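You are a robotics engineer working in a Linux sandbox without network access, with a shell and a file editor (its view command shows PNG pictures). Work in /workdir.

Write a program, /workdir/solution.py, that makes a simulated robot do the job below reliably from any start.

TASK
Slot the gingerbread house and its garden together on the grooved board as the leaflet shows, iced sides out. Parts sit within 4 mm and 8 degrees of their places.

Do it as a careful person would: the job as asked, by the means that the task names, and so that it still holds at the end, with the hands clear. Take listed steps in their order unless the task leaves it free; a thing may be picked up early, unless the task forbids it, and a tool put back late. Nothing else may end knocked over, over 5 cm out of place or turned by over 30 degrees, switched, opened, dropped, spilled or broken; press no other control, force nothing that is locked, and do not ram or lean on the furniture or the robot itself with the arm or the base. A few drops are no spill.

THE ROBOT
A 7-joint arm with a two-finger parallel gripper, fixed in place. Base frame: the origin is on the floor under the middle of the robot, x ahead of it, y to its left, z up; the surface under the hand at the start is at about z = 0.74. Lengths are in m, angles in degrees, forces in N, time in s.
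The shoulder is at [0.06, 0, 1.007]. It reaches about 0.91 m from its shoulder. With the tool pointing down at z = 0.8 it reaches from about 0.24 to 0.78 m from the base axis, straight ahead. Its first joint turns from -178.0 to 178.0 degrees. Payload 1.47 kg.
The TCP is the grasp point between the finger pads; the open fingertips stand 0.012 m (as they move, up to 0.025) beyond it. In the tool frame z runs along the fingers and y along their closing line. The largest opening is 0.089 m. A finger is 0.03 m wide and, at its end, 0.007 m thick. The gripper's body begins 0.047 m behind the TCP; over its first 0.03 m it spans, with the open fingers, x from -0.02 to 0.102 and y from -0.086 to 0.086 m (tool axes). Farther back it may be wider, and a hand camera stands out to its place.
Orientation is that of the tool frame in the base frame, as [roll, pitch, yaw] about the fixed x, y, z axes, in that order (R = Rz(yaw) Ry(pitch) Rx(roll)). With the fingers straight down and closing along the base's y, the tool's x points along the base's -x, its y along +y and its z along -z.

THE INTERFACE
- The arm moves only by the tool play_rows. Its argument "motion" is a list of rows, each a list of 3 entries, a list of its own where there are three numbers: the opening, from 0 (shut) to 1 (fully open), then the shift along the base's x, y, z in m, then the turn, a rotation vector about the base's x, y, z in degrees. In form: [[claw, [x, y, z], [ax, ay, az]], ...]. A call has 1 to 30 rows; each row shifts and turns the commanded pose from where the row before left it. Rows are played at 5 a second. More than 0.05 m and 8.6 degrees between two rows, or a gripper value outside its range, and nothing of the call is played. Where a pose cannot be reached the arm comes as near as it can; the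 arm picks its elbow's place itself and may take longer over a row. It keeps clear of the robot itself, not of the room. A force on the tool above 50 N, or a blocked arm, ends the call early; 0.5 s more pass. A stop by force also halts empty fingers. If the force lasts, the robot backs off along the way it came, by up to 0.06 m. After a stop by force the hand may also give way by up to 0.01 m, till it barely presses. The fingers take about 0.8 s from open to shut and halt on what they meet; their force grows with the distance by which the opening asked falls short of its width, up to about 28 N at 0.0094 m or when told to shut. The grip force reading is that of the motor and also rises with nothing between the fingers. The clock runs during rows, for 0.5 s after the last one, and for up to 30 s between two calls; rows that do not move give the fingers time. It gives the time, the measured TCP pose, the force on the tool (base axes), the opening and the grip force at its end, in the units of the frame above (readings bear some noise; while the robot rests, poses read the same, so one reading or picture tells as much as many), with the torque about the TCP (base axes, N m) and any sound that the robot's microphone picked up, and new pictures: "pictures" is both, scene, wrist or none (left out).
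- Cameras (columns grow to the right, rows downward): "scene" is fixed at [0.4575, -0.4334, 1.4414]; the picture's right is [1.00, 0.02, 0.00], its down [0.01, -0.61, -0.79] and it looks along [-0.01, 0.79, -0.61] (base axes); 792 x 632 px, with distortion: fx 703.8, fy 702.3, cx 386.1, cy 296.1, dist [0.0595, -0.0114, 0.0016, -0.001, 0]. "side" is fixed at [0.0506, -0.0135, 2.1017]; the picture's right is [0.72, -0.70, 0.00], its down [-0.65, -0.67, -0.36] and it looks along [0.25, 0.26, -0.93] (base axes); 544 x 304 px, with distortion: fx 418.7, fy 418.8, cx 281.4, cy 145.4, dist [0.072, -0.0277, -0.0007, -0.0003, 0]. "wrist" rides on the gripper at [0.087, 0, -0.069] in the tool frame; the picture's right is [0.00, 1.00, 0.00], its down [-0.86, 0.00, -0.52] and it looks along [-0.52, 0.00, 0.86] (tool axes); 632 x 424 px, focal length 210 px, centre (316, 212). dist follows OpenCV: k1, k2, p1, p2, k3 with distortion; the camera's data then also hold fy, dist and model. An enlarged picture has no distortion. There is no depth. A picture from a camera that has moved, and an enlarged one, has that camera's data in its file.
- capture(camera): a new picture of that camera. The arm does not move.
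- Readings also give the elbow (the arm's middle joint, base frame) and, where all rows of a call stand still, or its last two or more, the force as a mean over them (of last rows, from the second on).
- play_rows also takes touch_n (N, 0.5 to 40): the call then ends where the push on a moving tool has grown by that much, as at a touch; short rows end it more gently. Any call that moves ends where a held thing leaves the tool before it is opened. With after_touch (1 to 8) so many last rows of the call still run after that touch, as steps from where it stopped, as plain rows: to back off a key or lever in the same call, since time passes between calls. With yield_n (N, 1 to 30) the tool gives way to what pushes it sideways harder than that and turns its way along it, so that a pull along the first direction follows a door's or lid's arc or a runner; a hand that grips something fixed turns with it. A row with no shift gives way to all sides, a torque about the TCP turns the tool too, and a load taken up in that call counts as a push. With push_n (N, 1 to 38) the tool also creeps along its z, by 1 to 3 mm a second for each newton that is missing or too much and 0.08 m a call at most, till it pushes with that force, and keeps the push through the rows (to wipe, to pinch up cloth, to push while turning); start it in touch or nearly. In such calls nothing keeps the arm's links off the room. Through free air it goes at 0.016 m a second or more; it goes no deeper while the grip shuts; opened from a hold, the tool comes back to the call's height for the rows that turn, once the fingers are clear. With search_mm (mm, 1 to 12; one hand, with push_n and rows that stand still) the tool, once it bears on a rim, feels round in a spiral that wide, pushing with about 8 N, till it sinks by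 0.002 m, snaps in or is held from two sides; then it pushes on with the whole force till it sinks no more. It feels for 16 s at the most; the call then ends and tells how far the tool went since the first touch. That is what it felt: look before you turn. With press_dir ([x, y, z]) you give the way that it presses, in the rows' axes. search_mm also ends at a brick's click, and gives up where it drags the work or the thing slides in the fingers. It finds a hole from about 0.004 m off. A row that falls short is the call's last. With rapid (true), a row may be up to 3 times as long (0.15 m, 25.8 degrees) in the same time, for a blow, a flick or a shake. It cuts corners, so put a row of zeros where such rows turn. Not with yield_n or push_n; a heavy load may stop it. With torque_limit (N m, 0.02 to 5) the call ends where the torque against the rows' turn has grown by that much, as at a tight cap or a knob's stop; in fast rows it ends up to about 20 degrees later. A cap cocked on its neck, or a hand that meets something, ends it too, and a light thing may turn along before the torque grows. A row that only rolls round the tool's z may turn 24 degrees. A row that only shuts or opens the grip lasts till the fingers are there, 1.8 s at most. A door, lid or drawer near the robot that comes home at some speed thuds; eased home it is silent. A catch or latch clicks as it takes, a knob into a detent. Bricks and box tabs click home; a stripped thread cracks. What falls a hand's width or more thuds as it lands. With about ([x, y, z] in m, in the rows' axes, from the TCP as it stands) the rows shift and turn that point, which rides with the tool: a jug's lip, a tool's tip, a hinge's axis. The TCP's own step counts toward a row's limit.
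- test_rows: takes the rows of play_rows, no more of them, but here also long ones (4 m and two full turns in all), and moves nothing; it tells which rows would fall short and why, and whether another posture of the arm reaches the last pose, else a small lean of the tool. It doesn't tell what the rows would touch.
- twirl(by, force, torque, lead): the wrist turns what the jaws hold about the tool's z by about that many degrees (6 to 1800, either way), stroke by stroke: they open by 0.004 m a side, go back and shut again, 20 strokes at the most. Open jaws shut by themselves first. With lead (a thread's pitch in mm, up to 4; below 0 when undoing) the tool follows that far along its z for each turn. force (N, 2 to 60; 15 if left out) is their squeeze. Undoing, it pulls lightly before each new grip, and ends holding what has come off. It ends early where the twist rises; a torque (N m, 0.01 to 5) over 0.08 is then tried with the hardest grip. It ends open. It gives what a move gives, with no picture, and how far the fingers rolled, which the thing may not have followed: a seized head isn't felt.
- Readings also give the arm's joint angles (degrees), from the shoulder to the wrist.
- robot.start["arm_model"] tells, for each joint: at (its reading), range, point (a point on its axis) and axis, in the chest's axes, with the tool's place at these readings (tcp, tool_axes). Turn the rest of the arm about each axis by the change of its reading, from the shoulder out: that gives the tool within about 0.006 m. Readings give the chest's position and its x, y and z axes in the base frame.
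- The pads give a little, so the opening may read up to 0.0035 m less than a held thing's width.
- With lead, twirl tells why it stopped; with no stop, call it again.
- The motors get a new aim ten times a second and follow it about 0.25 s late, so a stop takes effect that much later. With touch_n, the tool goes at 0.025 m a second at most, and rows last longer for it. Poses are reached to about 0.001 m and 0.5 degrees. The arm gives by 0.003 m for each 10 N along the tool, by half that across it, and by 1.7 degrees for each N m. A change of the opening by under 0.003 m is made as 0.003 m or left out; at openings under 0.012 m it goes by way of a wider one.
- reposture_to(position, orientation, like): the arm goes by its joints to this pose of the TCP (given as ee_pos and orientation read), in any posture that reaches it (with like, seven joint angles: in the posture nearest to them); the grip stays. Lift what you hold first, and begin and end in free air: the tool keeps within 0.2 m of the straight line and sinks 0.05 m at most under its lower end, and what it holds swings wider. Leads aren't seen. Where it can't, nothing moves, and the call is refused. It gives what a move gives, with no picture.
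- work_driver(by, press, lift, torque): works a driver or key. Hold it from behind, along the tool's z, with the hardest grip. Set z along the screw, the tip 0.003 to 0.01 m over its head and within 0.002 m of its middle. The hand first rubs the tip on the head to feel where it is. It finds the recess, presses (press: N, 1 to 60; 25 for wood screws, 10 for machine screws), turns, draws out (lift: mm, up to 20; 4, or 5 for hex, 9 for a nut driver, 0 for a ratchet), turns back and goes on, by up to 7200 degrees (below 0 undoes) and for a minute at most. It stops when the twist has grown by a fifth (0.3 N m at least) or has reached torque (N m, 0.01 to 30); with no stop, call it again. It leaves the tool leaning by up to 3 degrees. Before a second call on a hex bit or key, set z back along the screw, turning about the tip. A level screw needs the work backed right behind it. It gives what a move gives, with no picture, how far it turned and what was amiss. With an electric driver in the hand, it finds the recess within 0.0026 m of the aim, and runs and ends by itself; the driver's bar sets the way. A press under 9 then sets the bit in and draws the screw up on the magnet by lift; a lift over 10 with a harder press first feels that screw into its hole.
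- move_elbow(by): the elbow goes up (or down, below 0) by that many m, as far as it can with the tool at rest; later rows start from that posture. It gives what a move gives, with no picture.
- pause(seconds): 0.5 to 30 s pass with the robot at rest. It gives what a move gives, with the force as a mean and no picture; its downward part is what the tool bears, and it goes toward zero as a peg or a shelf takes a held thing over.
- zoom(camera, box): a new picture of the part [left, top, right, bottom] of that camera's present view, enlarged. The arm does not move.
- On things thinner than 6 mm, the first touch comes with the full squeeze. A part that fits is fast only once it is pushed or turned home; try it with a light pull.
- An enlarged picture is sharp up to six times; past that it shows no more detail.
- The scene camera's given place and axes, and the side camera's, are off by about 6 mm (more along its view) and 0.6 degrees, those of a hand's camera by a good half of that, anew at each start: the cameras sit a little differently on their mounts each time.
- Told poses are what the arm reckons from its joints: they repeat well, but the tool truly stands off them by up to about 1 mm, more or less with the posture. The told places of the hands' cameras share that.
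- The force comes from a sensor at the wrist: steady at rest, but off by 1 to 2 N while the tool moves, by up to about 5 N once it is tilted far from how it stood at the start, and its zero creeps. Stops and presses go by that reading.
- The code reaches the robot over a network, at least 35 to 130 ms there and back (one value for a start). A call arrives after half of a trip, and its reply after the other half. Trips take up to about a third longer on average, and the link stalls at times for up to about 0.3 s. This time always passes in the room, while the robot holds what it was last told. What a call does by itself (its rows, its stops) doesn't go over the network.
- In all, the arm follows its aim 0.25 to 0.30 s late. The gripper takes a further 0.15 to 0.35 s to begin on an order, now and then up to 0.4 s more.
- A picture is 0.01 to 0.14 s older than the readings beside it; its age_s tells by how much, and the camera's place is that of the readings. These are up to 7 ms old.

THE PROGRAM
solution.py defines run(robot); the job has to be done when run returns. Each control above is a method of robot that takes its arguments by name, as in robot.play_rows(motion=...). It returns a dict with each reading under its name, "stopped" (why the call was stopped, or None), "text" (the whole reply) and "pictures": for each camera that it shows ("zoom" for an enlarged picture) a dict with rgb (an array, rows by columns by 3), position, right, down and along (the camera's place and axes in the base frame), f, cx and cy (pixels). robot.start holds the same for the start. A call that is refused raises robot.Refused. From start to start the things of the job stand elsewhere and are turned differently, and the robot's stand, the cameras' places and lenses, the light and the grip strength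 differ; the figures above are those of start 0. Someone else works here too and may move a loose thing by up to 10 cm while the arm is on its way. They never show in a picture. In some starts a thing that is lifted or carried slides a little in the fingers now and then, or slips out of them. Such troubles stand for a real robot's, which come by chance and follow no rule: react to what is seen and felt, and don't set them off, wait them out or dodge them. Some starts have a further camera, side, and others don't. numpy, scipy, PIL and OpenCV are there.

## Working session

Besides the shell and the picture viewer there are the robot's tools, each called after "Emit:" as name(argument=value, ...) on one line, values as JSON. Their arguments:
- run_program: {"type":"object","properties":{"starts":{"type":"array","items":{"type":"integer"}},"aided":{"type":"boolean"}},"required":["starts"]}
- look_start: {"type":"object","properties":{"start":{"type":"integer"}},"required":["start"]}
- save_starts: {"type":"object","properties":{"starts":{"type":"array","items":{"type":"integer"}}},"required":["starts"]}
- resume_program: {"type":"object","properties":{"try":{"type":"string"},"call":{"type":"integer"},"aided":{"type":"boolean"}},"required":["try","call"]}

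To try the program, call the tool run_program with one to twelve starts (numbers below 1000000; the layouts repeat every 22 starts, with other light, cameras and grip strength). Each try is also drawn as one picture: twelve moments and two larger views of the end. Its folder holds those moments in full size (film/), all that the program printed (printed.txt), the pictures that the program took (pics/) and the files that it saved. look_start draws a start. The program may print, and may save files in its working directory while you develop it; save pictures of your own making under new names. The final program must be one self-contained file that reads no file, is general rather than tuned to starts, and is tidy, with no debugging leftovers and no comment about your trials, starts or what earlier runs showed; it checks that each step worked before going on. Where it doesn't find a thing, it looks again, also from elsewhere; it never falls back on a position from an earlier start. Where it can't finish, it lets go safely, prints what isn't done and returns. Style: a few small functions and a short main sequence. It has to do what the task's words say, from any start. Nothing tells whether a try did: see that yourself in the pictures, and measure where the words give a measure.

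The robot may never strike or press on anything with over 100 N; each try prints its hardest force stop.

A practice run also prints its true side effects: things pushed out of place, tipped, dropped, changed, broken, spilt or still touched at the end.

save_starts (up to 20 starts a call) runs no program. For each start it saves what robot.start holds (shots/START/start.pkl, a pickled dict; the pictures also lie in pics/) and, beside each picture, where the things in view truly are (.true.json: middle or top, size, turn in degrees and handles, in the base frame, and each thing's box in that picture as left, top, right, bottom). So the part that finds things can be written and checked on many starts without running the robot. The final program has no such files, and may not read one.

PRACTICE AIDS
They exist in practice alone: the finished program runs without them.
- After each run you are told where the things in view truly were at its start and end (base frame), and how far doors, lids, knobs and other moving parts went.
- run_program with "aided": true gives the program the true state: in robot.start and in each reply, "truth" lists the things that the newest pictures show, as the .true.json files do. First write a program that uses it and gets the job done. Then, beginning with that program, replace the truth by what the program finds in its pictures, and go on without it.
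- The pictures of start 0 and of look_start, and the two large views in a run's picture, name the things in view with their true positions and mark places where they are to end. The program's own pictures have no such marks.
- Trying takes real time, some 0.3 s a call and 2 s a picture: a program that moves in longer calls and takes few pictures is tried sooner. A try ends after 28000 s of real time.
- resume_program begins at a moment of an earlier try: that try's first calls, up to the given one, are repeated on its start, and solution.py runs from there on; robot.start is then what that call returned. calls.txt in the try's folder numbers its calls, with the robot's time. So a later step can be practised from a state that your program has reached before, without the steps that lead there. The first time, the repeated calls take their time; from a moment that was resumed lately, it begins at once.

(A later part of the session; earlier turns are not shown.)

```bash
cd /workdir && cat src/d_table.py src/e_plan.py
```

```text
# ---------------------------------------------------------------- what stands where

FIXED = (0, 0, 0, 0, 0, 0)
STAND_ERROR = (6, 6, 10, 0.6, 0.6, 0.6)


class Table:
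    """The things found so far, and the corners of the table's top."""

    def __init__(self, arm):
        self.arm, self.things = arm, []
        self.board = make_board()
        self.corners = self.walls = np.zeros((0, 3))

    def family(self, root):
        return [root] + [thing for thing in self.things if thing.parent is root]

    def others(self, *left_out):
        return [thing for thing in self.things if thing not in left_out]

    def cloud(self, near, *left_out, radius=330):
        points = np.vstack([self.walls] + [moved(thing.pose, thing.cloud) for thing in self.others(*left_out)])
        return points[norm(points[:, :2] - near[:2, 3], axis=1) < radius]

    def top(self):
        return max([TABLE_Z + 140] + [moved(thing.pose, thing.cloud)[:, 2].max()
                                      for thing in self.things if thing.name != 'leaflet'])

    def overview(self, bearing, spread, radius=450):
        """Pictures of the table from high up, to both sides of the bearing."""
        side = 1 if to_polar(self.arm.aim)[0] > bearing else -1
        views = []
        for offset in (side * spread, 0, -side * spread):
            self.arm.travel(from_polar(bearing + offset, radius, 1050, lean_in=5 - radius / 10), 1050)
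            self.arm.untwist()
            views.append(self.arm.look())
        return views

    def look_round(self, point, span=None, spread=130):
        """Pictures of a point from four sides; with a span, enlarged ones."""
        bearing, radius = to_polar(pose(*point))[:2]
        height = self.top() + 90
        cloud = self.cloud(pose(*point), radius=600)
        views = []
        for aside, out in ((spread, 0), (0, 0.7 * spread), (-spread, 0), (0, -0.7 * spread)):
            for inward in (110, 160, 210, 260):
                eye = from_polar(bearing + math.degrees(aside / radius) * (1.4 - inward / 275),
                                 np.clip(radius + out - inward, 330, 620), height, lean_in=-18 + out / 7)
                if clearance(eye, self.arm.opening, cloud) > 29:
                    break
            self.arm.travel(eye, height)
            self.arm.untwist()
            views.append(self.arm.look_closely('wrist', point, span) if span else self.arm.look())
        return views

    def recognise(self, root, views, centre, radius, freedom=()):
        """Searches the pictures for a thing that stands on the table. Tells whether its outline is truly there."""
        family, before = self.family(root), root.local
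        passed_over = self.others(*family)
        small = root.name == 'chimney'
        for _ in range(3 if small else 1):
            root.local = search(family, views, centre, radius, min(5 if small else 8, radius / 25), passed_over)
            met = fit(views, self.things, {root: (8, 8, 0, 0, 0, 20 if small else 6), **dict(freedom)},
                      (8, 5, 3) if small else (14, 7, 4, 3))
            if np.median(list(met.values())) > 0.5:
                return True
            passed_over.append(Thing('decoy', root.solids, root.pose))
        root.local = before
        return False

    def find(self, family, views, centre, radius, freedom=()):
        """Adds a thing, looking again from other places until it is found."""
        self.things = self.others(*family) + family
        for elsewhere in ((45, 330), (15, 450), (65, 400), None):
            if self.recognise(family[0], views, centre, radius, freedom):
                return
            if elsewhere:
                views = self.overview(to_polar(pose(*centre))[0], *elsewhere)
        raise Trouble(f'the {family[0].name} was not found')

    def map_top(self, views):
        """Finds the corners of the table's top, and takes there to be walls at its far edges."""
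        grid = level_grid(self.board.pose[:3, 3], 900, 10)
        clear = [1 - view.covered(self.things).astype(np.float32) for view in views]
        bare = survey_map(views, [view.maps['table'] for view in views], clear, grid, TABLE_Z) > 0.45
        _, patches = cv2.connectedComponents(cv2.morphologyEx(np.uint8(bare), cv2.MORPH_OPEN, np.ones((5, 5), np.uint8)))
        things = self.cloud(self.board.pose, radius=900)[:, :2]
        beside = patches[cKDTree(things).query(grid[..., :2], distance_upper_bound=40)[0] < 40]
        points = np.vstack([grid[np.isin(patches, beside[beside > 0]), :2], things])
        self.corners = cv2.boxPoints(cv2.minAreaRect(points.astype(np.float32)))
        self.walls = np.array([(*foot, z) for a, b in zip(self.corners, np.roll(self.corners, -1, 0))
                               if a[0] * b[1] > a[1] * b[0] for foot in np.linspace(a, b, int(norm(b - a) / 25))
                               for z in range(TABLE_Z, 1300, 25)])

    def survey(self):
        """Finds everything, and measures on the board how the cameras truly sit."""
        arm, board = self.arm, self.board
        first = [arm.view(camera, arm.robot.start['pictures'][camera]) for camera in arm.cameras]
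        mount = {arm.cameras['wrist']: (4, 4, 5, 0.5, 0.5, 0.5)}
        board.local = search([board], first, (450, 0), 750, 8, [])
        views = self.overview(to_polar(board.pose)[0], 30)
        scene = arm.look('scene')
        self.find([board], views + [scene], board.pose[:3, 3], 300, {**mount, arm.cameras['scene']: STAND_ERROR})
        bearing, radius = to_polar(board.pose)[:2]
        near = []
        for roll in (-120, -40, 40, 120):
            arm.travel(from_polar(bearing, radius - 30, 930, roll), 930)
            near.append(arm.look())
        fit(views + near, [board], {board: (8, 8, 0.7, 0.2, 0.2, 4), **mount}, (12, 6, 3, 3))
        centre = board.pose[:3, 3]
        for rack in RACKS:
            self.find(make_rack(*rack), views, centre, 560)
        self.find([make_leaflet()], views, centre, 400)
        self.find([make_part('chimney', pose(z=TABLE_Z))], views, centre, 650)
        roots = {thing: FIXED for thing in self.things if thing.parent is None}
        fit([scene], self.things, {arm.cameras['scene']: STAND_ERROR, **roots}, (16, 8, 3, 3))
        self.map_top(views + near)

    def measure(self, thing, views, *supports):
        """Fits a thing, and what it stands in, to pictures. Gives the share of its outline that was met."""
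        before = {member: member.local for member in (*supports, thing)}
        best = (0.3, before)
        for reaches in ((3, 3), (12, 6, 3)):
            met = fit(views, self.things, {member: member.slack for member in before}, reaches)
            if met[thing] > best[0] * 1.15:
                best = (met[thing], {member: member.local for member in before})
            for member in before:
                member.local = before[member]
        for member in before:
            member.local = best[1][member]
        return best[0]

    def track(self, thing):
        """Measures a thing from where the hand is. If it is gone, finds it anew and returns False."""
        views = [self.arm.look()]
        supports = [thing.parent] if thing.parent is not None and thing.parent is not self.board else []
        if self.measure(thing, views, *supports) > 0.45:
            return True
        root = thing.parent or thing
        if root.slack == FLAT and root is not self.board and (not supports or self.measure(root, views) < 0.45):
            if self.recognise(root, views, root.pose[:3, 3], 130):
                return False
        if thing.grooves:
            self.find(self.family(root), self.overview(to_polar(root.pose)[0], 20), root.pose[:3, 3], 200)
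        else:
            self.locate(thing)
        return False

    def locate(self, part):
        """Finds a part that is not where it should be, whichever way it lies."""
        last = part.pose
        known = [thing for thing in self.others(part) if not thing.grooves]
        part.slack = LOOSE
        for centre, spread in ((moved(last, part.middle), 130), (self.board.pose[:3, 3], 280)):
            for place in itertools.islice(sightings(self.look_round(centre, None, spread), known, centre, self.corners), 3):
                views = self.look_round(place, 150 + 2 * part.middle[2])
                if self.identify(part, views, known, place):
                    return
        part.hand_over(None, last)
        raise Trouble(f'the {part.name} was not found again')

    def identify(self, part, views, known, place):
        """Finds how a part lies near a place. Tells whether it is truly there."""
        tried, best = [], (0.45, None)
        part.parent = None
        for guess in tumble(part, views, known, place):
            if len(tried) < 8 and all(max(apart(guess, other)) > 12 for other in tried):
                tried.append(guess)
                part.local = guess
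                met = fit(views, self.things, {part: (6, 6, 6, 6, 6, 6)}, (16, 8, 4))[part]
                if met > best[0]:
                    best = (met, part.local)
        if best[1] is None:
            return False
        part.local = best[1]
        if part.kind in ('gable', 'wall', 'roof'):
            iced, front = shows_icing(part, views, known)
            part.local = part.local @ pose(rz=180 * (iced != front))
        return True


# ---------------------------------------------------------------- grips, and where they can lead

Grip = collections.namedtuple('Grip', 'cost tool width opening edgewise')       # tool: its pose in the part's frame
Spot = collections.namedtuple('Spot', 'parent local depth')                     # depth: how far a part goes in there
GROOVE = 12                             # the depth of a spot between rails
STAND = 14                              # a roof's lean when it is stood in the hooks
PINCHES = {                             # across which axis, its width and middle there, where the pads may begin
    'gable': (0, 75.6, 0, [87.5]), 'wall': (2, 78, 39, [-60, -35, -10, 20, 45]),
    'roof': (2, 85, 42.5, [-60, -35, -10, 20, 45]), 'short tree': (0, 52, 0, [26]), 'tall tree': (0, 52, 0, [26]),
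    'fence': (0, 64, 0, [17]), 'dog': (0, 60, 2, [37])}


def roof_pose(side, lean):
    """A roof in the board's frame with its foot in the hooks of one side, leaning inward."""
    up_slope = THICK * math.sin(math.radians(45 - lean)) / math.sqrt(2)
    corner = pose(0, up_slope - HOOK[0], HOOK[1] + up_slope)
    return HOUSE @ pose(rz=90 * side) @ corner @ pose(rx=-lean) @ pose(y=-THICK / 2)


STEPS = (('window gable', HOUSE @ pose(y=42, rz=180), GROOVE),        # part, its place, how deep it goes in
         ('door gable', HOUSE @ pose(y=-42), GROOVE),
         ('wall', HOUSE @ pose(x=-42, rz=-90), 100),
         ('wall', HOUSE @ pose(x=42, rz=90), 100),
         ('roof', roof_pose(-1, 45), 10),
         ('roof', roof_pose(1, 45), 10),
         ('chimney', HOUSE @ pose(y=25, z=131.4), 10),
         ('short tree', pose(98, 45), GROOVE),
         ('tall tree', pose(98, 45, rz=90), 67),
         ('fence', pose(-105, -80), GROOVE),
         ('fence', pose(15, -80), GROOVE),
         ('dog', pose(100, -50), GROOVE))


def alike(part):
    """The turns that leave a part looking as it did."""
    if part.kind == 'roof':
        return [np.eye(4), pose(z=85, ry=180)]
    return [np.eye(4)] + [pose(rz=180)] * (part.kind not in ('gable', 'wall', 'dog'))


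def leant(matrix, lean):
    """A pose leant toward -y within the play of a groove."""
    return matrix @ pose(z=6.5, rx=lean) @ pose(z=-6.5 + abs(lean) / 16)


def face_grips(kind):
    """Grips on a part's faces, from all round its rim."""
    for heading, tilt in itertools.product((0, 90) if kind == 'chimney' else (0,), range(-180, 180, 10)):
        solid = moved(pose(rz=-heading), make_part(kind, np.eye(4)).solids['brown'][0])
        outline = solid[0, :, ::2] if heading == 0 else [(-12, 0), (12, 0), (12, 42), (-12, 42)]
        width = np.ptp(solid[..., 1])
        face = skin(prism(outline, 0, 1), 2, rim=False)
        face = face[face[:, 1] == 0]
        axes = pose(ry=tilt) @ DOWN
        x, _, z = moved(inv(axes), face).T
        slides = np.arange(0, 45, 2)[:, None] * (axes[2] if abs(tilt) <= 50 else (0, 0, -1, 0))
        for shift in range(-140, 141, 5 if abs(tilt) <= 50 else 10):
            under = np.abs(x - slides[:, :1] - shift) < 16
            for overlap in (18, 21, 24, 28, 34, 41, 48) * under[0].any().item():
                tip = z[under[0]].min() + overlap
                held = under & (z - slides[:, 2:3] < tip)
                reserve = 2 * (held.sum(1) > 30).sum()                 # how far the part may slide and still be held
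                if held[0].sum() > 70:
                    lever = (face[held[0]].mean(0) - face.mean(0)) @ pose(ry=round(tilt / 101) * 90)[:3, 0]
                    cost = (lever / 15) ** 2 + (200 / held[0].sum()) ** 2 + (45 / reserve) ** 2
                    yield Grip(cost, pose(rz=heading) @ axes @ pose(shift, 0, tip - TIP), width, width + 20, False)


def edge_grips(kind):
    """Grips on two edges of a part that lies flat, with the fingertips as deep as its lower face."""
    axis, width, middle, places = PINCHES[kind]
    pad = np.array([(x, 0, tip_at(width) - z) for x in range(-15, 16) for z in range(20)])
    for side, pitch, place in itertools.product((1, -1), range(-60, 61, 5), places):
        frame = shifted(np.eye(4), np.eye(3)[axis] * middle)
        frame[:3, 0], frame[:3, 2] = np.eye(3)[2 - axis], (0, side, 0)
        frame[:3, 1] = np.cross(frame[:3, 2], frame[:3, 0])
        x, _, z = moved(pose(ry=pitch), pad).T
        tool = frame @ pose(place - x[z > z.max() - THICK].min(), 0, THICK / 2 - z.max(), ry=pitch)
        opening = width + 3 if kind == 'gable' else min(width + 12, OPEN)          # a gable's slots leave little room
        yield Grip(40 + axis * (place / 30) ** 2 / 2, tool, width, opening, True)


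@functools.cache
def grips(kind):
    found = [*face_grips(kind), *(edge_grips(kind) if kind in PINCHES else ())]
    return found + [grip._replace(tool=grip.tool @ pose(rz=180)) for grip in found]


def awkwardness(tools):
    stretch, roll = posture(raised(tools, 12))
    tilt = np.degrees(np.arccos(-tools[..., 2, 2].clip(-1, 1)))
    cost = (tilt / 28) ** 2 + ((stretch - 600).clip(0) / 20) ** 2 + ((np.abs(roll) - 130).clip(0) / 15) ** 2
    return np.where((tilt < 66) & (170 + 2 * tilt < stretch) & (stretch < STRETCH) & (np.abs(roll) < 160), cost, np.inf)


def crowding(tool, opening, cloud):
    gap = clearance(tool, opening, cloud)
    return math.inf if gap < 3 else max(0, 10 - gap) ** 2 / 8


def pose_of(spot):
    return spot.local if spot.parent is None else spot.parent.pose @ spot.local


def moves(table, part, at, spots):
    """Yields the ways to bring a part from a pose to one of the spots, best first: grip, tool pose there, spot."""
    leans = (0, 8, -8) if at[2, 2] > 0.98 and part.kind != 'chimney' else (0,)
    picks = [(grip._replace(cost=grip.cost + abs(lean) / 2, opening=grip.opening + abs(lean) * grip.tool[2, 3] / 29), frame)
             for lean in leans for frame in [leant(at, lean)] for grip in grips(part.kind)
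             if frame[2, :3] @ grip.tool[:3, 2] < -0.4 and not (grip.edgewise and abs(frame[2, 1]) < 0.75)]
    tools = np.array([grip.tool for grip, _ in picks]).reshape(-1, 4, 4)
    starts = np.array([frame for _, frame in picks]).reshape(-1, 4, 4) @ tools
    ends = np.array([pose_of(spot) for spot in spots]).reshape(-1, 1, 4, 4) @ tools
    costs = [grip.cost for grip, _ in picks] + awkwardness(starts) + awkwardness(ends)
    costs[np.outer([spot.depth > GROOVE for spot in spots], [grip.edgewise for grip, _ in picks]) > 0] = math.inf
    around = functools.cache(lambda j: table.cloud(pose_of(spots[j]), part))
    here = table.cloud(at, part)
    with_part = np.vstack([here, moved(at, part.cloud)])

    @functools.cache
    def at_start(i):
        grip = picks[i][0]
        return crowding(raised(starts[i], 5 if grip.edgewise else 2), grip.opening, here if grip.edgewise else with_part)

    queue = sorted((costs[j, i], False, j, i) for j, i in np.argwhere(costs < math.inf))
    while queue:
        cost, checked, j, i = heapq.heappop(queue)
        grip = picks[i][0]
        if checked:
            yield grip, starts[i], spots[j]
            continue
        cost += at_start(i)
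        for height in (5 * grip.edgewise, 35):
            if cost < math.inf:
                cost += crowding(raised(ends[j, i], height), min(grip.opening, grip.width + 12), around(j))
        if cost < math.inf:
            heapq.heappush(queue, (cost, True, j, i))


def entries(table, part, place, depth):
    """The spots at which a part may be set down to end at its place."""
    if part.kind == 'roof':
        place = roof_pose(np.sign(place[0, 3] - HOUSE[0, 3]), STAND)
    if part.kind == 'fence':
        place = leant(place, 4)                 # away from the eaves
    return [Spot(table.board, place @ turn, depth) for turn in alike(part)]


def stands(table, part, turns):
    """Spots in free grooves, for a part that is turned in its plane by one of these angles."""
    spots = []
    for thing, turn in itertools.product([thing for thing in table.things if thing.grooves], turns):
        others = cKDTree(table.cloud(thing.pose, part, thing))
        corners = moved(pose(ry=turn), part.solids['brown'][0][0])
        foot = corners[corners[:, 2] < corners[:, 2].min() + 5]
        standing = pose(-foot[:, 0].mean(), 0, -foot[:, 2].min(), ry=turn)
        for (groove, room), heading, lean in itertools.product(thing.grooves, (0, 180), (-5, 5)):
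            spot = Spot(thing, leant(groove @ pose(rz=heading), lean) @ standing, GROOVE)
            if np.ptp(foot[:, 0]) < 2 * room and others.query(moved(pose_of(spot), part.cloud[::3]))[0].min() > 10:
                spots.append(spot)
    return spots


def beds(table, part, turns):
    """Spots on the bare table, for a part that is turned about its x by one of these angles."""
    size = norm(part.cloud - part.middle, axis=1).max()
    things = cKDTree(table.cloud(table.board.pose, part, radius=900)[:, :2])
    places = level_grid(SHOULDER, 750, 20)[..., :2].reshape(-1, 2).astype(float)
    room = np.minimum(things.query(places)[0], [cv2.pointPolygonTest(table.corners, p, True) - 15 for p in places]) - size
    worth = np.where(room > 0, np.minimum(room, 60) - np.abs(norm(places - SHOULDER[:2], axis=1) - 530) / 4, -np.inf)
    chosen = []
    while len(chosen) < 10 and worth.max() > -60:
        chosen.append(places[worth.argmax()])
        worth[norm(places - chosen[-1], axis=1) < 70] = -np.inf
    spots = []
    for place, turn, heading in itertools.product(chosen, turns, range(0, 360, 30)):
        lying = pose(rx=turn, rz=heading) @ pose(*-part.middle)
        spots.append(Spot(None, shifted(lying, (*place, TABLE_Z - moved(lying, part.cloud)[:, 2].min())), 0))
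    return spots


def stages(table, part, place, depth):
    """Yields groups of spots, from the part's place back to those that only bring it a step nearer."""
    yield entries(table, part, place, depth)
    yield beds(table, part, [0]) if part.kind == 'chimney' else stands(table, part, [0] + [180] * (part.kind == 'roof'))
    if part.kind in ('wall', 'roof'):
        yield stands(table, part, (90, -90))
    yield beds(table, part, (90, -90))


def plan(table, part, place, depth):
    """The best move to the part's place, or else to a spot from which it can be gripped better."""
    nearer = []
    for spots in stages(table, part, place, depth):
        tried = []
        for grip, start, spot in itertools.islice(moves(table, part, part.pose, spots), 300):
            if sum(spot is other for other in tried) >= (1 if nearer else 6):
                continue
            tried.append(spot)
            if (not nearer or any(next(moves(table, part, pose_of(spot), group), None) for group in nearer)) \
                    and table.arm.can_go(start, pose_of(spot) @ grip.tool):
                return grip, start, spot
        nearer.append(spots)
    raise Trouble(f'there is no way to take the {part.name} and bring it to its place')
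```

```bash
cd /workdir && cat src/f_job.py hook.py hook_more.py mk.sh dev.py
```

```text
# ---------------------------------------------------------------- taking and placing

def take(table, part, place, depth):
    """Grips the part and lifts it out of its groove. Gives the grip, and the spot that it suits."""
    arm = table.arm
    for _ in range(5):
        grip, start, spot = plan(table, part, place, depth)
        seen_at, arm.opening = part.pose, min(grip.opening, OPEN)
        up = np.cross(start[:3, 1], np.cross((0, 0, 1), start[:3, 1]))          # square to the closing line
        up /= norm(up)
        arm.travel(shifted(start, 55 * up), table.top() + 55)
        if not table.track(part) or max(apart(seen_at, part.pose)) > 6:
            continue
        start = part.pose @ inv(seen_at) @ start
        if reach_for(arm, grip, start, up):
            arm.set_jaws(grip.width - 1 if part.kind == 'chimney' else 0)       # the chimney dents in a full grip
            if grip.width - 4 < arm.width < grip.width + 2:
                slack = inv(arm.hand.pose) @ start
                part.parent, part.local = arm.hand, shifted(inv(grip.tool), slack[:3, 3] * (1, 0, 1))
                arm.load = arm.width
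                arm.move(shifted(arm.aim, 14 * up), step=4)
                return grip, spot
            arm.set_jaws(grip.opening)
        arm.glide(shifted(start, 55 * up))
    raise Mishap('it could not be gripped')


def reach_for(arm, grip, start, up):
    """Brings the open fingers round a part. Tells whether nothing was in their way."""
    if not grip.edgewise:
        return arm.glide(start, step=5, touch_n=4)
    growth = start[:3, 2] * (tip_at(grip.width) - tip_at(arm.width))            # the fingers lengthen as they shut
    arm.glide(shifted(start, 11 * up + growth), step=5)
    arm.glide(shifted(start, -2.5 * up + growth), step=0.7, touch_n=3, settle=0)
    short = (arm.hand.pose - start)[:3, 3] @ up - growth @ up
    arm.move(shifted(arm.hand.pose, 0.4 * up - growth))
    return short < 3


def carry(table, part, grip, spot):
    """Brings the held part over a spot, no higher than the things on the way ask for, and measures it there."""
    arm = table.arm
    for _ in range(4):
        seen_at = pose_of(spot)
        above = raised(seen_at @ inv(part.local), spot.depth + 30)
        pivot = moved(part.local, part.middle * grip.edgewise)
        cloud = table.cloud(above, part, radius=900)
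        things = cKDTree(cloud)
        for height in np.arange(max(arm.aim[2, 3], above[2, 3]), 1100, 15):
            way = crossing(arm.aim, above, height, pivot)
            points = np.vstack([moved(tool @ part.local, part.cloud[::4]) for tool in way])
            if (points[:, 2].min() > TABLE_Z + 30 and things.query(points, distance_upper_bound=22)[0].min() > 22
                    and all(clearance(tool, arm.width, cloud) > 20 for tool in way)):
                break
        arm.travel(above, height, pivot)
        if grip.edgewise:                       # a part may swing between pads that hold only its edges
            tool = arm.hand.pose
            met = fit([arm.look()], table.things, {arm.hand: (2, 0, 2, 0, 5, 0)}, (14, 7, 3))[part]
            held, arm.hand.local = part.pose, tool
            if met > 0.5:
                part.hand_over(arm.hand, held)
        if spot.parent is None or table.track(spot.parent) and max(apart(seen_at, pose_of(spot))) < 6:
            return
    raise Mishap('its place could not be measured')


def seat(arm, part, spot):
    """Lowers the part by touch until it is home, trying again a little aside where it catches."""
    home = pose_of(spot)
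    goal, pivot = home @ inv(part.local), part.local[:3, 3]
    arm.glide(raised(goal, spot.depth + 25), pivot, step=4, settle=0)
    for aside in (0, 0), (0, 1.5), (0, -1.5), (2, 0), (-2, 0), (0, 0):
        target = shifted(goal, home[:3, :2] @ aside * (1, 1, 0))
        arm.move(raised(target, arm.aim[2, 3] - goal[2, 3]), settle=0)
        touched = not arm.glide(raised(target, -3), pivot, step=2, touch_n=4, settle=0)
        short = arm.hand.pose[2, 3] - goal[2, 3]
        if short < 2.5 or short < 28 and spot.depth != GROOVE:
            break
        arm.move(raised(arm.aim, 2), step=2)
    if short > 28:
        raise Mishap('it did not go in')
    part.hand_over(arm.hand, home)              # it may have slid in the fingers
    arm.load = None


def lay_roof(arm, roof, home):
    """Lets a roof that stands in the hooks lean on the inner finger, and draws that finger to the ridge."""
    arm.set_jaws(22)
    arm.move(raised(arm.aim, max(0, TIP - 20 - moved(roof.local, roof.cloud)[:, 2].min())), step=4)
    tips = moved(arm.aim, [(x, y, TIP) for x in (-16, 16) for y in (-11, 11)])
    tips = moved(inv(home @ pose(y=THICK / 2, rx=45)), tips)
    inner = tips[tips[:, 1] > tips[:, 1].mean()]
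    tip = inner[inner[:, 2].argmin()]
    arm.move(shifted(arm.aim, (home @ pose(rx=45))[:3, 1:3] @ (np.array([55, 62]) - tip[1:])), step=3)


def in_place(table, part, place):
    home = table.board.pose @ place
    return part.parent is not table.arm.hand and any(
        norm(moved(home, part.middle) - moved(part.pose, part.middle)) < 3.5 and apart(home @ turn, part.pose)[1] < 6
        for turn in alike(part))


def shift_part(table, part, place, depth):
    """Moves the part to its place, or a step nearer to that, and looks whether it stays there."""
    arm = table.arm
    grip, spot = take(table, part, place, depth)
    carry(table, part, grip, spot)
    seat(arm, part, spot)
    rest = pose_of(spot)
    if part.kind == 'roof' and spot.parent is table.board and spot.depth != GROOVE:
        rest = table.board.pose @ place
        lay_roof(arm, part, rest)
    else:
        arm.set_jaws(min(grip.opening, grip.width + 12))
    part.hand_over(spot.parent, rest)
    part.slack = LOOSE
    arm.glide(raised(arm.aim, 55), step=5)
    if table.measure(part, table.look_round(moved(rest, part.middle), spread=110)) < 0.45:
        table.locate(part)


def let_go(table):
    """Sets down by touch whatever is still held, and lifts the open hand clear."""
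    arm = table.arm
    if arm.load:
        arm.load = None
        arm.glide(raised(arm.aim, TABLE_Z - arm.aim[2, 3]), step=5, touch_n=4)
        arm.set_jaws(arm.width + 14)
    for thing in table.family(arm.hand)[1:]:
        thing.hand_over(None, thing.pose)
    arm.glide(raised(arm.aim, 60))
    arm.opening = 30


def build(table, part, place, depth):
    """Brings one part to its place, fetching it back if it falls on the way."""
    for _ in range(10):
        try:
            shift_part(table, part, place, depth)
        except Mishap as mishap:
            print(f'Looking for the {part.name}: {mishap}.')
            let_go(table)
            table.locate(part)
        if in_place(table, part, place):
            return part.hand_over(table.board, table.board.pose @ place)
    raise Trouble(f'the {part.name} would not stay at its place')


def run(robot):
    table = Table(Arm(robot))
    todo = list(STEPS)
    try:
        table.survey()
        spare = sorted(table.things, key=lambda thing: to_polar(thing.pose)[1])
        while todo:
            name, place, depth = todo[0]
            part = next(thing for thing in spare if thing.name == name)
            spare.remove(part)
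            build(table, part, place, depth)
            todo.pop(0)
    except (Trouble, Mishap, robot.Refused) as trouble:
        print(f'Stopped: {trouble}. Not in place: {", ".join(step[0] for step in todo)}.')
        let_go(table)


# ==== dev hook
import pickle as _pickle
_LOG=open('dev.log','w'); _LOOKS=[]; _T={}; _CALLS=[]
def say(*a):
    print(*a,file=_LOG,flush=True)
def _r(v,n=1): return '['+' '.join('%.*f'%(n,x) for x in np.ravel(v))+']'
def _six(P): return _r(np.r_[P[:3,3],turn_between(np.eye(4),P)])
class _Proxy:
    def __init__(s,r): s.r=r; s.start=r.start; s.Refused=r.Refused; s.n=0; s.truth=r.start.get('truth') or []
    def __getattr__(s,name):
        f=getattr(s.r,name)
        def g(**k):
            rep=f(**k); s.n+=1; s.last=rep
            _CALLS.append((s.n,name,k,{a:b for a,b in rep.items() if a not in('pictures','truth')}))
            if rep.get('truth') and rep.get('pictures'): s.truth=rep['truth']
            if name=='play_rows':
                t=rep['text']
                odd=[l for l in t.splitlines() if any(w in l for w in ('sound','fell short','left','heard'))]
                if odd or (rep['stopped'] and 'as much as was asked' not in rep['stopped']): say('   !',s.n,str(rep['stopped'])[:90],[o[:60] for o in odd if 'stopped' not in o],'t',rep['time_s'])
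            for cam,p in (rep.get('pictures') or {}).items():
                t=_T.get('table')
                if t:
                    al=t.things+[t.arm.hand]
                    _LOOKS.append(dict(n=s.n,cam=k.get('camera'),key=cam,meta={a:b for a,b in p.items() if a!='rgb'},hand=t.arm.hand.pose,width=t.arm.width,stage=_T.get('stage'),part=t.things.index(_T['part']) if _T.get('part') in t.things else None,
                        cams={a:b.local for a,b in t.arm.cameras.items()},things=[(x.name,al.index(x.parent) if x.parent in al else None,x.local) for x in t.things],slack=[x.slack for x in t.things],room=(t.corners,t.walls),truth=rep.get('truth')))
            return rep
        return g
def _mid(part):
    c=np.vstack([s.reshape(-1,3) for g in part.solids.values() for s in g]); return (c.min(0)+c.max(0))/2
def _true(part,P=None):
    P=part.pose if P is None else P
    m=moved(P,_mid(part)); c=[t for t in _T['robot'].truth if t['name'].endswith(part.name)]
    if not c: return 'no truth'
    t=min(c,key=lambda t:norm(np.array(t['centre'])*1e3-m))
    y=math.degrees(math.atan2(P[1,0],P[0,0]))
    return 'true-est %s yaw %.0f tilt %s'%(_r(P[:3,:3].T@(np.array(t['centre'])*1e3-m)),(t['yaw']-y+180)%360-180,t['tilt'])
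def _wrap(name,before=None,after=None,owner=None):
    f=getattr(owner,name) if owner else globals()[name]
    def g(*a,**k):
        if before: before(*a,**k)
        r=f(*a,**k)
        if after: after(r,*a,**k)
        return r
    setattr(owner,name,g) if owner else globals().__setitem__(name,g)
def _stage(n):
    def b(*a,**k): _T['stage']=n
    return b
def _n(): return _T['robot'].n
def _tilt(T): return round(math.degrees(math.acos(-T[2,2].clip(-1,1))))
_wrap('survey',lambda t:_T.__setitem__('table',t),lambda r,t:say('survey n=%d board'%_n(),_six(t.board.pose)),Table)
_wrap('recognise',None,lambda r,t,root,*a: say('  recognise',root.name,r,_r(root.pose[:3,3])) if not r or _T.get('stage') else None,Table)
def _build_b(t,part,*a): _T['part']=part; _T['k']=_T.get('k',-1)+1; say('== %s n=%d'%(part.name,_n()))
_wrap('build',_build_b)
_wrap('plan',None,lambda r,t,part,*a: say('  plan %s%d > %s %d depth %d'%('E' if r[0].edgewise else 'F',_tilt(r[1]),r[2].parent and r[2].parent.name,_tilt(pose_of(r[2])@r[0].tool),r[2].depth)))
_wrap('take',_stage('take'),lambda r,t,part,*a: say('  held n=%d w %.1f/%.1f'%(_n(),t.arm.width,r[0].width)))
_wrap('reach_for',None,lambda r,arm,grip,start,up: say('  reach n=%d'%_n(),r,_r((inv(start)@arm.hand.pose)[:3,3])) if grip.edgewise or not r else None)
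def _measure_a(r,t,thing,*a): say('  measure n=%d'%_n(),thing.name,'%.2f'%r,_true(thing) if not thing.grooves else _true(_T['part']))
_wrap('measure',None,_measure_a,Table)
_wrap('locate',lambda *a:_T.__setitem__('stage','locate'),None,Table)
_wrap('identify',None,lambda r,t,part,v,k,place: say('  identify n=%d'%_n(),r,_r(place,0),_r(part.pose[:3,3],0),'normal',_r(part.pose[:3,1],2),_true(part)),Table)
_wrap('carry',_stage('carry'))
def _seat_b(arm,part,spot): _T['stage']='seat'; _T['home']=pose_of(spot)
_wrap('seat',_seat_b,lambda *a:_T.__setitem__('stage','placed'))
def _glide_a(r,arm,*a,**k):
    if k.get('touch_n') and _T['stage']=='seat':
        say('  touch' if not r else '  no touch','n=%d'%_n(),_six(inv(_T['home'])@_T['part'].pose))
_wrap('glide',None,_glide_a,Arm)
_wrap('in_place',None,lambda r,t,part,place: say('  in place',r,_six(inv(t.board.pose@place@pose(*part.middle))@part.pose@pose(*part.middle)),'t',_T['robot'].last.get('time_s')))
_travel=Arm.travel
def _travel_drop(arm,goal,height,pivot=(0,0,TIP)):
    if _T.get('stage')=='carry' and _DROPS.get(_T['k']):
        f=_DROPS.pop(_T['k']); way=arm.route(arm.aim,goal,height,pivot)
        way=[p for a,b in zip([arm.aim]+way,way) for p in line(a,b,45)]; i=max(1,int(f*len(way)))
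        arm.through(way[:i],settle=0); w=arm.opening; arm.load=None; arm.opening=arm.width+10
        arm.through(way[i:i+4],settle=0); arm.set_jaws(w); say('  LET FALL at',_r(arm.hand.pose[:3,3],0))
        raise Mishap('let fall')
    return _travel(arm,goal,height,pivot)
Arm.travel=_travel_drop
_run=run
def run(robot):
    _T['robot']=p=_Proxy(robot)
    try: _run(p)
    finally:
        _pickle.dump(dict(looks=_LOOKS,calls=_CALLS,start={k:v for k,v in robot.start.items() if k!='pictures'}),open('looks.pkl','wb'))
cat src/*.py hook.py hook_more.py > solution.py; echo "_DROPS=${1:-dict()}" >> solution.py
import sys,time,pickle,glob
exec(''.join(open(f).read() for f in sorted(glob.glob('/workdir/src/*.py'))))
from lib_dev import mosaic,save
def tp(t): return pose(t['centre'][0]*1e3,t['centre'][1]*1e3,0,rz=t['yaw'])
def yaw(P): return math.degrees(math.atan2(P[1,0],P[0,0]))
def err(P,Q,sym=360):
    y=(yaw(P)-yaw(Q)+sym/2)%sym-sym/2
    return '%5.1f %5.1f'%(norm(P[:2,3]-Q[:2,3]),y)
class Fake:
    def __init__(s,start): s.start=start
def survey_data(s):
    d=pickle.load(open(f'/workdir/runs/008_start{s}/log.pkl','rb'))
    arm=Arm(Fake(d['start'])); V={}
    V['start']=[arm.view(c,d['start']['pictures'][c]) for c in arm.cameras]
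    tr={}
    for e in d['log']:
        arm.hand.local=e['tool']; arm.width=e['width']
        V.setdefault(e['tag'],[]).append(arm.view(e['cam'],e['pic']))
        for t in e['truth'] or []: tr[(t['name'],tuple(t['centre']))]=t
    return arm,V,list(tr.values())
def overlay(view,things,scale=1):
    im=cv2.resize(view.rgb.astype(np.uint8),None,fx=scale,fy=scale,interpolation=cv2.INTER_CUBIC)
    im[cv2.resize(view.covered(),None,fx=scale,fy=scale,interpolation=cv2.INTER_NEAREST)>0,2]=160
    for thing,colour,points,pixels,normals in outlines(view,things):
        for p in pixels: cv2.circle(im,tuple(np.round(((p+0.5)*scale-0.5)*16).astype(int)),12,(255,255,0) if colour=='brown' else (255,0,255),-1,cv2.LINE_AA,4)
    return im
class Run:
        s.path=path if path.startswith('/') else '/workdir/runs/'+path
        d=pickle.load(open(s.path+'/looks.pkl','rb')); s.looks=d['looks']; s.calls=d['calls']; s.start=d['start']
        import lib_dev
        s.start['pictures']={c:lib_dev.pic(f'{s.path}/pics/000_{c}.png') for c in ('wrist','scene')}
    def index(s,n): return [i for i,l in enumerate(s.looks) if l['n']==n][0]
    def table(s,n):
        L=s.looks[s.index(n)]; arm=Arm(Fake(s.start)); t=Table(arm)
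        arm.hand.local=arm.aim=L['hand']; arm.width=L['width']
        for k,v in L['cams'].items(): arm.cameras[k].local=v
        racks=list(RACKS)
        for name,par,local in L['things']:
            x=t.board if name=='board' else make_rack(*racks.pop(0))[0] if name=='rack' else make_leaflet() if name=='leaflet' else make_part(name,local)
            x.local=local; t.things.append(x)
        al=t.things+[arm.hand]
        for x,(name,par,local) in zip(t.things,L['things']): x.parent=None if par is None else al[par]
        for x,k in zip(t.things,L.get('slack',[])): x.slack=k
        if 'room' in L: t.corners,t.walls=L['room']
        return t,(t.things[L['part']] if L['part'] is not None else None)
    def view(s,t,n):
        L=s.looks[s.index(n)]; p=dict(L['meta']); f=sorted(glob.glob(f'{s.path}/pics/*.png'),key=lambda f:int(f.split('/')[-1].split('_')[0]))[-len(s.looks):][s.index(n)]
        p['rgb']=cv2.imread(f)[:,:,::-1].copy(); t.arm.hand.local=L['hand']; t.arm.width=L['width']
        return t.arm.view(L['cam'],p)
    def list(s):
        return [(l['n'],l['cam'][0],l['stage'],l['things'][l['part']][0] if l['part'] is not None else None) for l in s.looks]
def mid(part):
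    c=np.vstack([s.reshape(-1,3) for g in part.solids.values() for s in g]); return (c.min(0)+c.max(0))/2
def true_err(part,truth):
    P=part.pose; m=moved(P,mid(part)); c=[t for t in truth or [] if t['name'].endswith(part.name)]
    if not c: return np.full(3,np.nan)
    t=min(c,key=lambda t:norm(np.array(t['centre'])*1e3-m))
    return P[:3,:3].T@(np.array(t['centre'])*1e3-m)
def six(P): return np.round(np.r_[P[:3,3],turn_between(np.eye(4),P)],1)
np.set_printoptions(suppress=True,linewidth=200)
```

```bash
cd /workdir && sh mk.sh && tail -1 solution.py
```

```text
_DROPS=dict()
```

Emit:
run_program(starts=[0,2], aided=true)

```text
start 0: the program ran to its end; ended at 345 s after 181 calls; force stops 0; side effects: none; picture: runs/017_start0/film.png
truly, at the start (base frame, m): grooved board middle [0.391, 0.315, 0.749], turned -143.0 degrees; gingerbread fence middle [0.159, 0.476, 0.767], turned -26.0 degrees; gingerbread dog middle [0.185, 0.526, 0.778], turned -26.0 degrees; gingerbread wall middle [0.209, 0.577, 0.787], turned -26.0 degrees; gingerbread roof middle [0.234, 0.628, 0.79], turned -26.0 degrees; gingerbread door gable middle [0.259, 0.678, 0.815], turned -26.0 degrees; gingerbread fence middle [0.578, 0.054, 0.767], turned -45.0 degrees; gingerbread short tree middle [0.616, 0.091, 0.781], turned -45.0 degrees; gingerbread tall tree middle [0.654, 0.128, 0.797], turned -45.0 degrees; gingerbread wall middle [0.692, 0.165, 0.787], turned -45.0 degrees; gingerbread roof middle [0.73, 0.202, 0.79], turned -45.0 degrees; gingerbread window gable middle [0.767, 0.24, 0.815], turned -45.0 degrees; gingerbread chimney middle [0.364, 0.514, 0.762], turned -51.0 degrees; cooling rack middle [0.673, 0.147, 0.75], turned -45.0 degrees
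truly, at the end (base frame, m): grooved board middle [0.391, 0.315, 0.749], turned -143.0 degrees; gingerbread fence middle [0.159, 0.476, 0.767], turned -26.0 degrees; gingerbread dog middle [0.185, 0.526, 0.778], turned -26.0 degrees; gingerbread wall middle [0.476, 0.349, 0.789], turned 127.0 degrees; gingerbread roof middle [0.234, 0.628, 0.79], turned -26.0 degrees; gingerbread door gable middle [0.417, 0.357, 0.817], turned -143.0 degrees; gingerbread fence middle [0.584, 0.063, 0.767], turned -47.0 degrees; gingerbread short tree middle [0.624, 0.101, 0.781], turned -47.0 degrees; gingerbread tall tree middle [0.659, 0.134, 0.797], turned -47.0 degrees; gingerbread wall middle [0.408, 0.299, 0.789], turned -53.0 degrees; gingerbread roof middle [0.736, 0.207, 0.79], turned -47.0 degrees; gingerbread window gable middle [0.467, 0.29, 0.817], turned 37.0 degrees; gingerbread chimney middle [0.364, 0.514, 0.762], turned -51.0 degrees; cooling rack middle [0.678, 0.152, 0.75], turned -47.0 degrees
Looking for the wall: it did not go in.
Stopped: the wall was not found again. Not in place: wall, roof, roof, chimney, short tree, tall tree, fence, fence, dog.

start 2: the program ran to its end; ended at 1449 s after 682 calls; force stops 0; side effects: none; picture: runs/017_start2/film.png
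truly, at the start (base frame, m): grooved board middle [0.483, 0.265, 0.749], turned 46.0 degrees; gingerbread fence middle [0.268, 0.375, 0.767], turned -28.0 degrees; gingerbread dog middle [0.296, 0.424, 0.778], turned -28.0 degrees; gingerbread wall middle [0.322, 0.474, 0.787], turned -28.0 degrees; gingerbread roof middle [0.349, 0.524, 0.79], turned -28.0 degrees; gingerbread door gable middle [0.376, 0.573, 0.815], turned -28.0 degrees; gingerbread fence middle [0.636, -0.035, 0.767], turned -24.0 degrees; gingerbread short tree middle [0.658, 0.013, 0.781], turned -24.0 degrees; gingerbread tall tree middle [0.68, 0.061, 0.797], turned -24.0 degrees; gingerbread wall middle [0.702, 0.109, 0.787], turned -24.0 degrees; gingerbread roof middle [0.724, 0.158, 0.79], turned -24.0 degrees; gingerbread window gable middle [0.746, 0.206, 0.815], turned -24.0 degrees; gingerbread chimney middle [0.07, 0.47, 0.762], turned 17.0 degrees; cooling rack middle [0.322, 0.474, 0.75], turned -28.0 degrees
truly, at the end (base frame, m): grooved board middle [0.483, 0.265, 0.749], turned 46.0 degrees; gingerbread fence middle [0.267, 0.373, 0.767], turned -28.0 degrees; gingerbread dog middle [0.295, 0.422, 0.778], turned -28.0 degrees; gingerbread wall middle [0.405, 0.22, 0.789], turned -44.0 degrees; gingerbread roof middle [0.41, 0.226, 0.855], turned -44.0 degrees; gingerbread door gable middle [0.464, 0.221, 0.817], turned 46.0 degrees; gingerbread fence middle [0.637, -0.034, 0.767], turned -24.0 degrees; gingerbread short tree middle [0.52, 0.366, 0.783], turned 46.0 degrees; gingerbread tall tree middle [0.519, 0.366, 0.799], turned 135.0 degrees; gingerbread wall middle [0.463, 0.281, 0.789], turned 136.0 degrees; gingerbread roof middle [0.457, 0.276, 0.855], turned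 136.0 degrees; gingerbread window gable middle [0.404, 0.28, 0.817], turned -134.0 degrees; gingerbread chimney middle [0.417, 0.267, 0.902], turned -134.0 degrees
Looking for the tall tree: it could not be gripped.
Looking for the tall tree: it could not be gripped.
Looking for the tall tree: it could not be gripped.
Looking for the tall tree: it could not be gripped.
Looking for the tall tree: it could not be gripped.
Looking for the fence: it could not be gripped.
Stopped: the fence was not found again. Not in place: fence, fence, dog.
```

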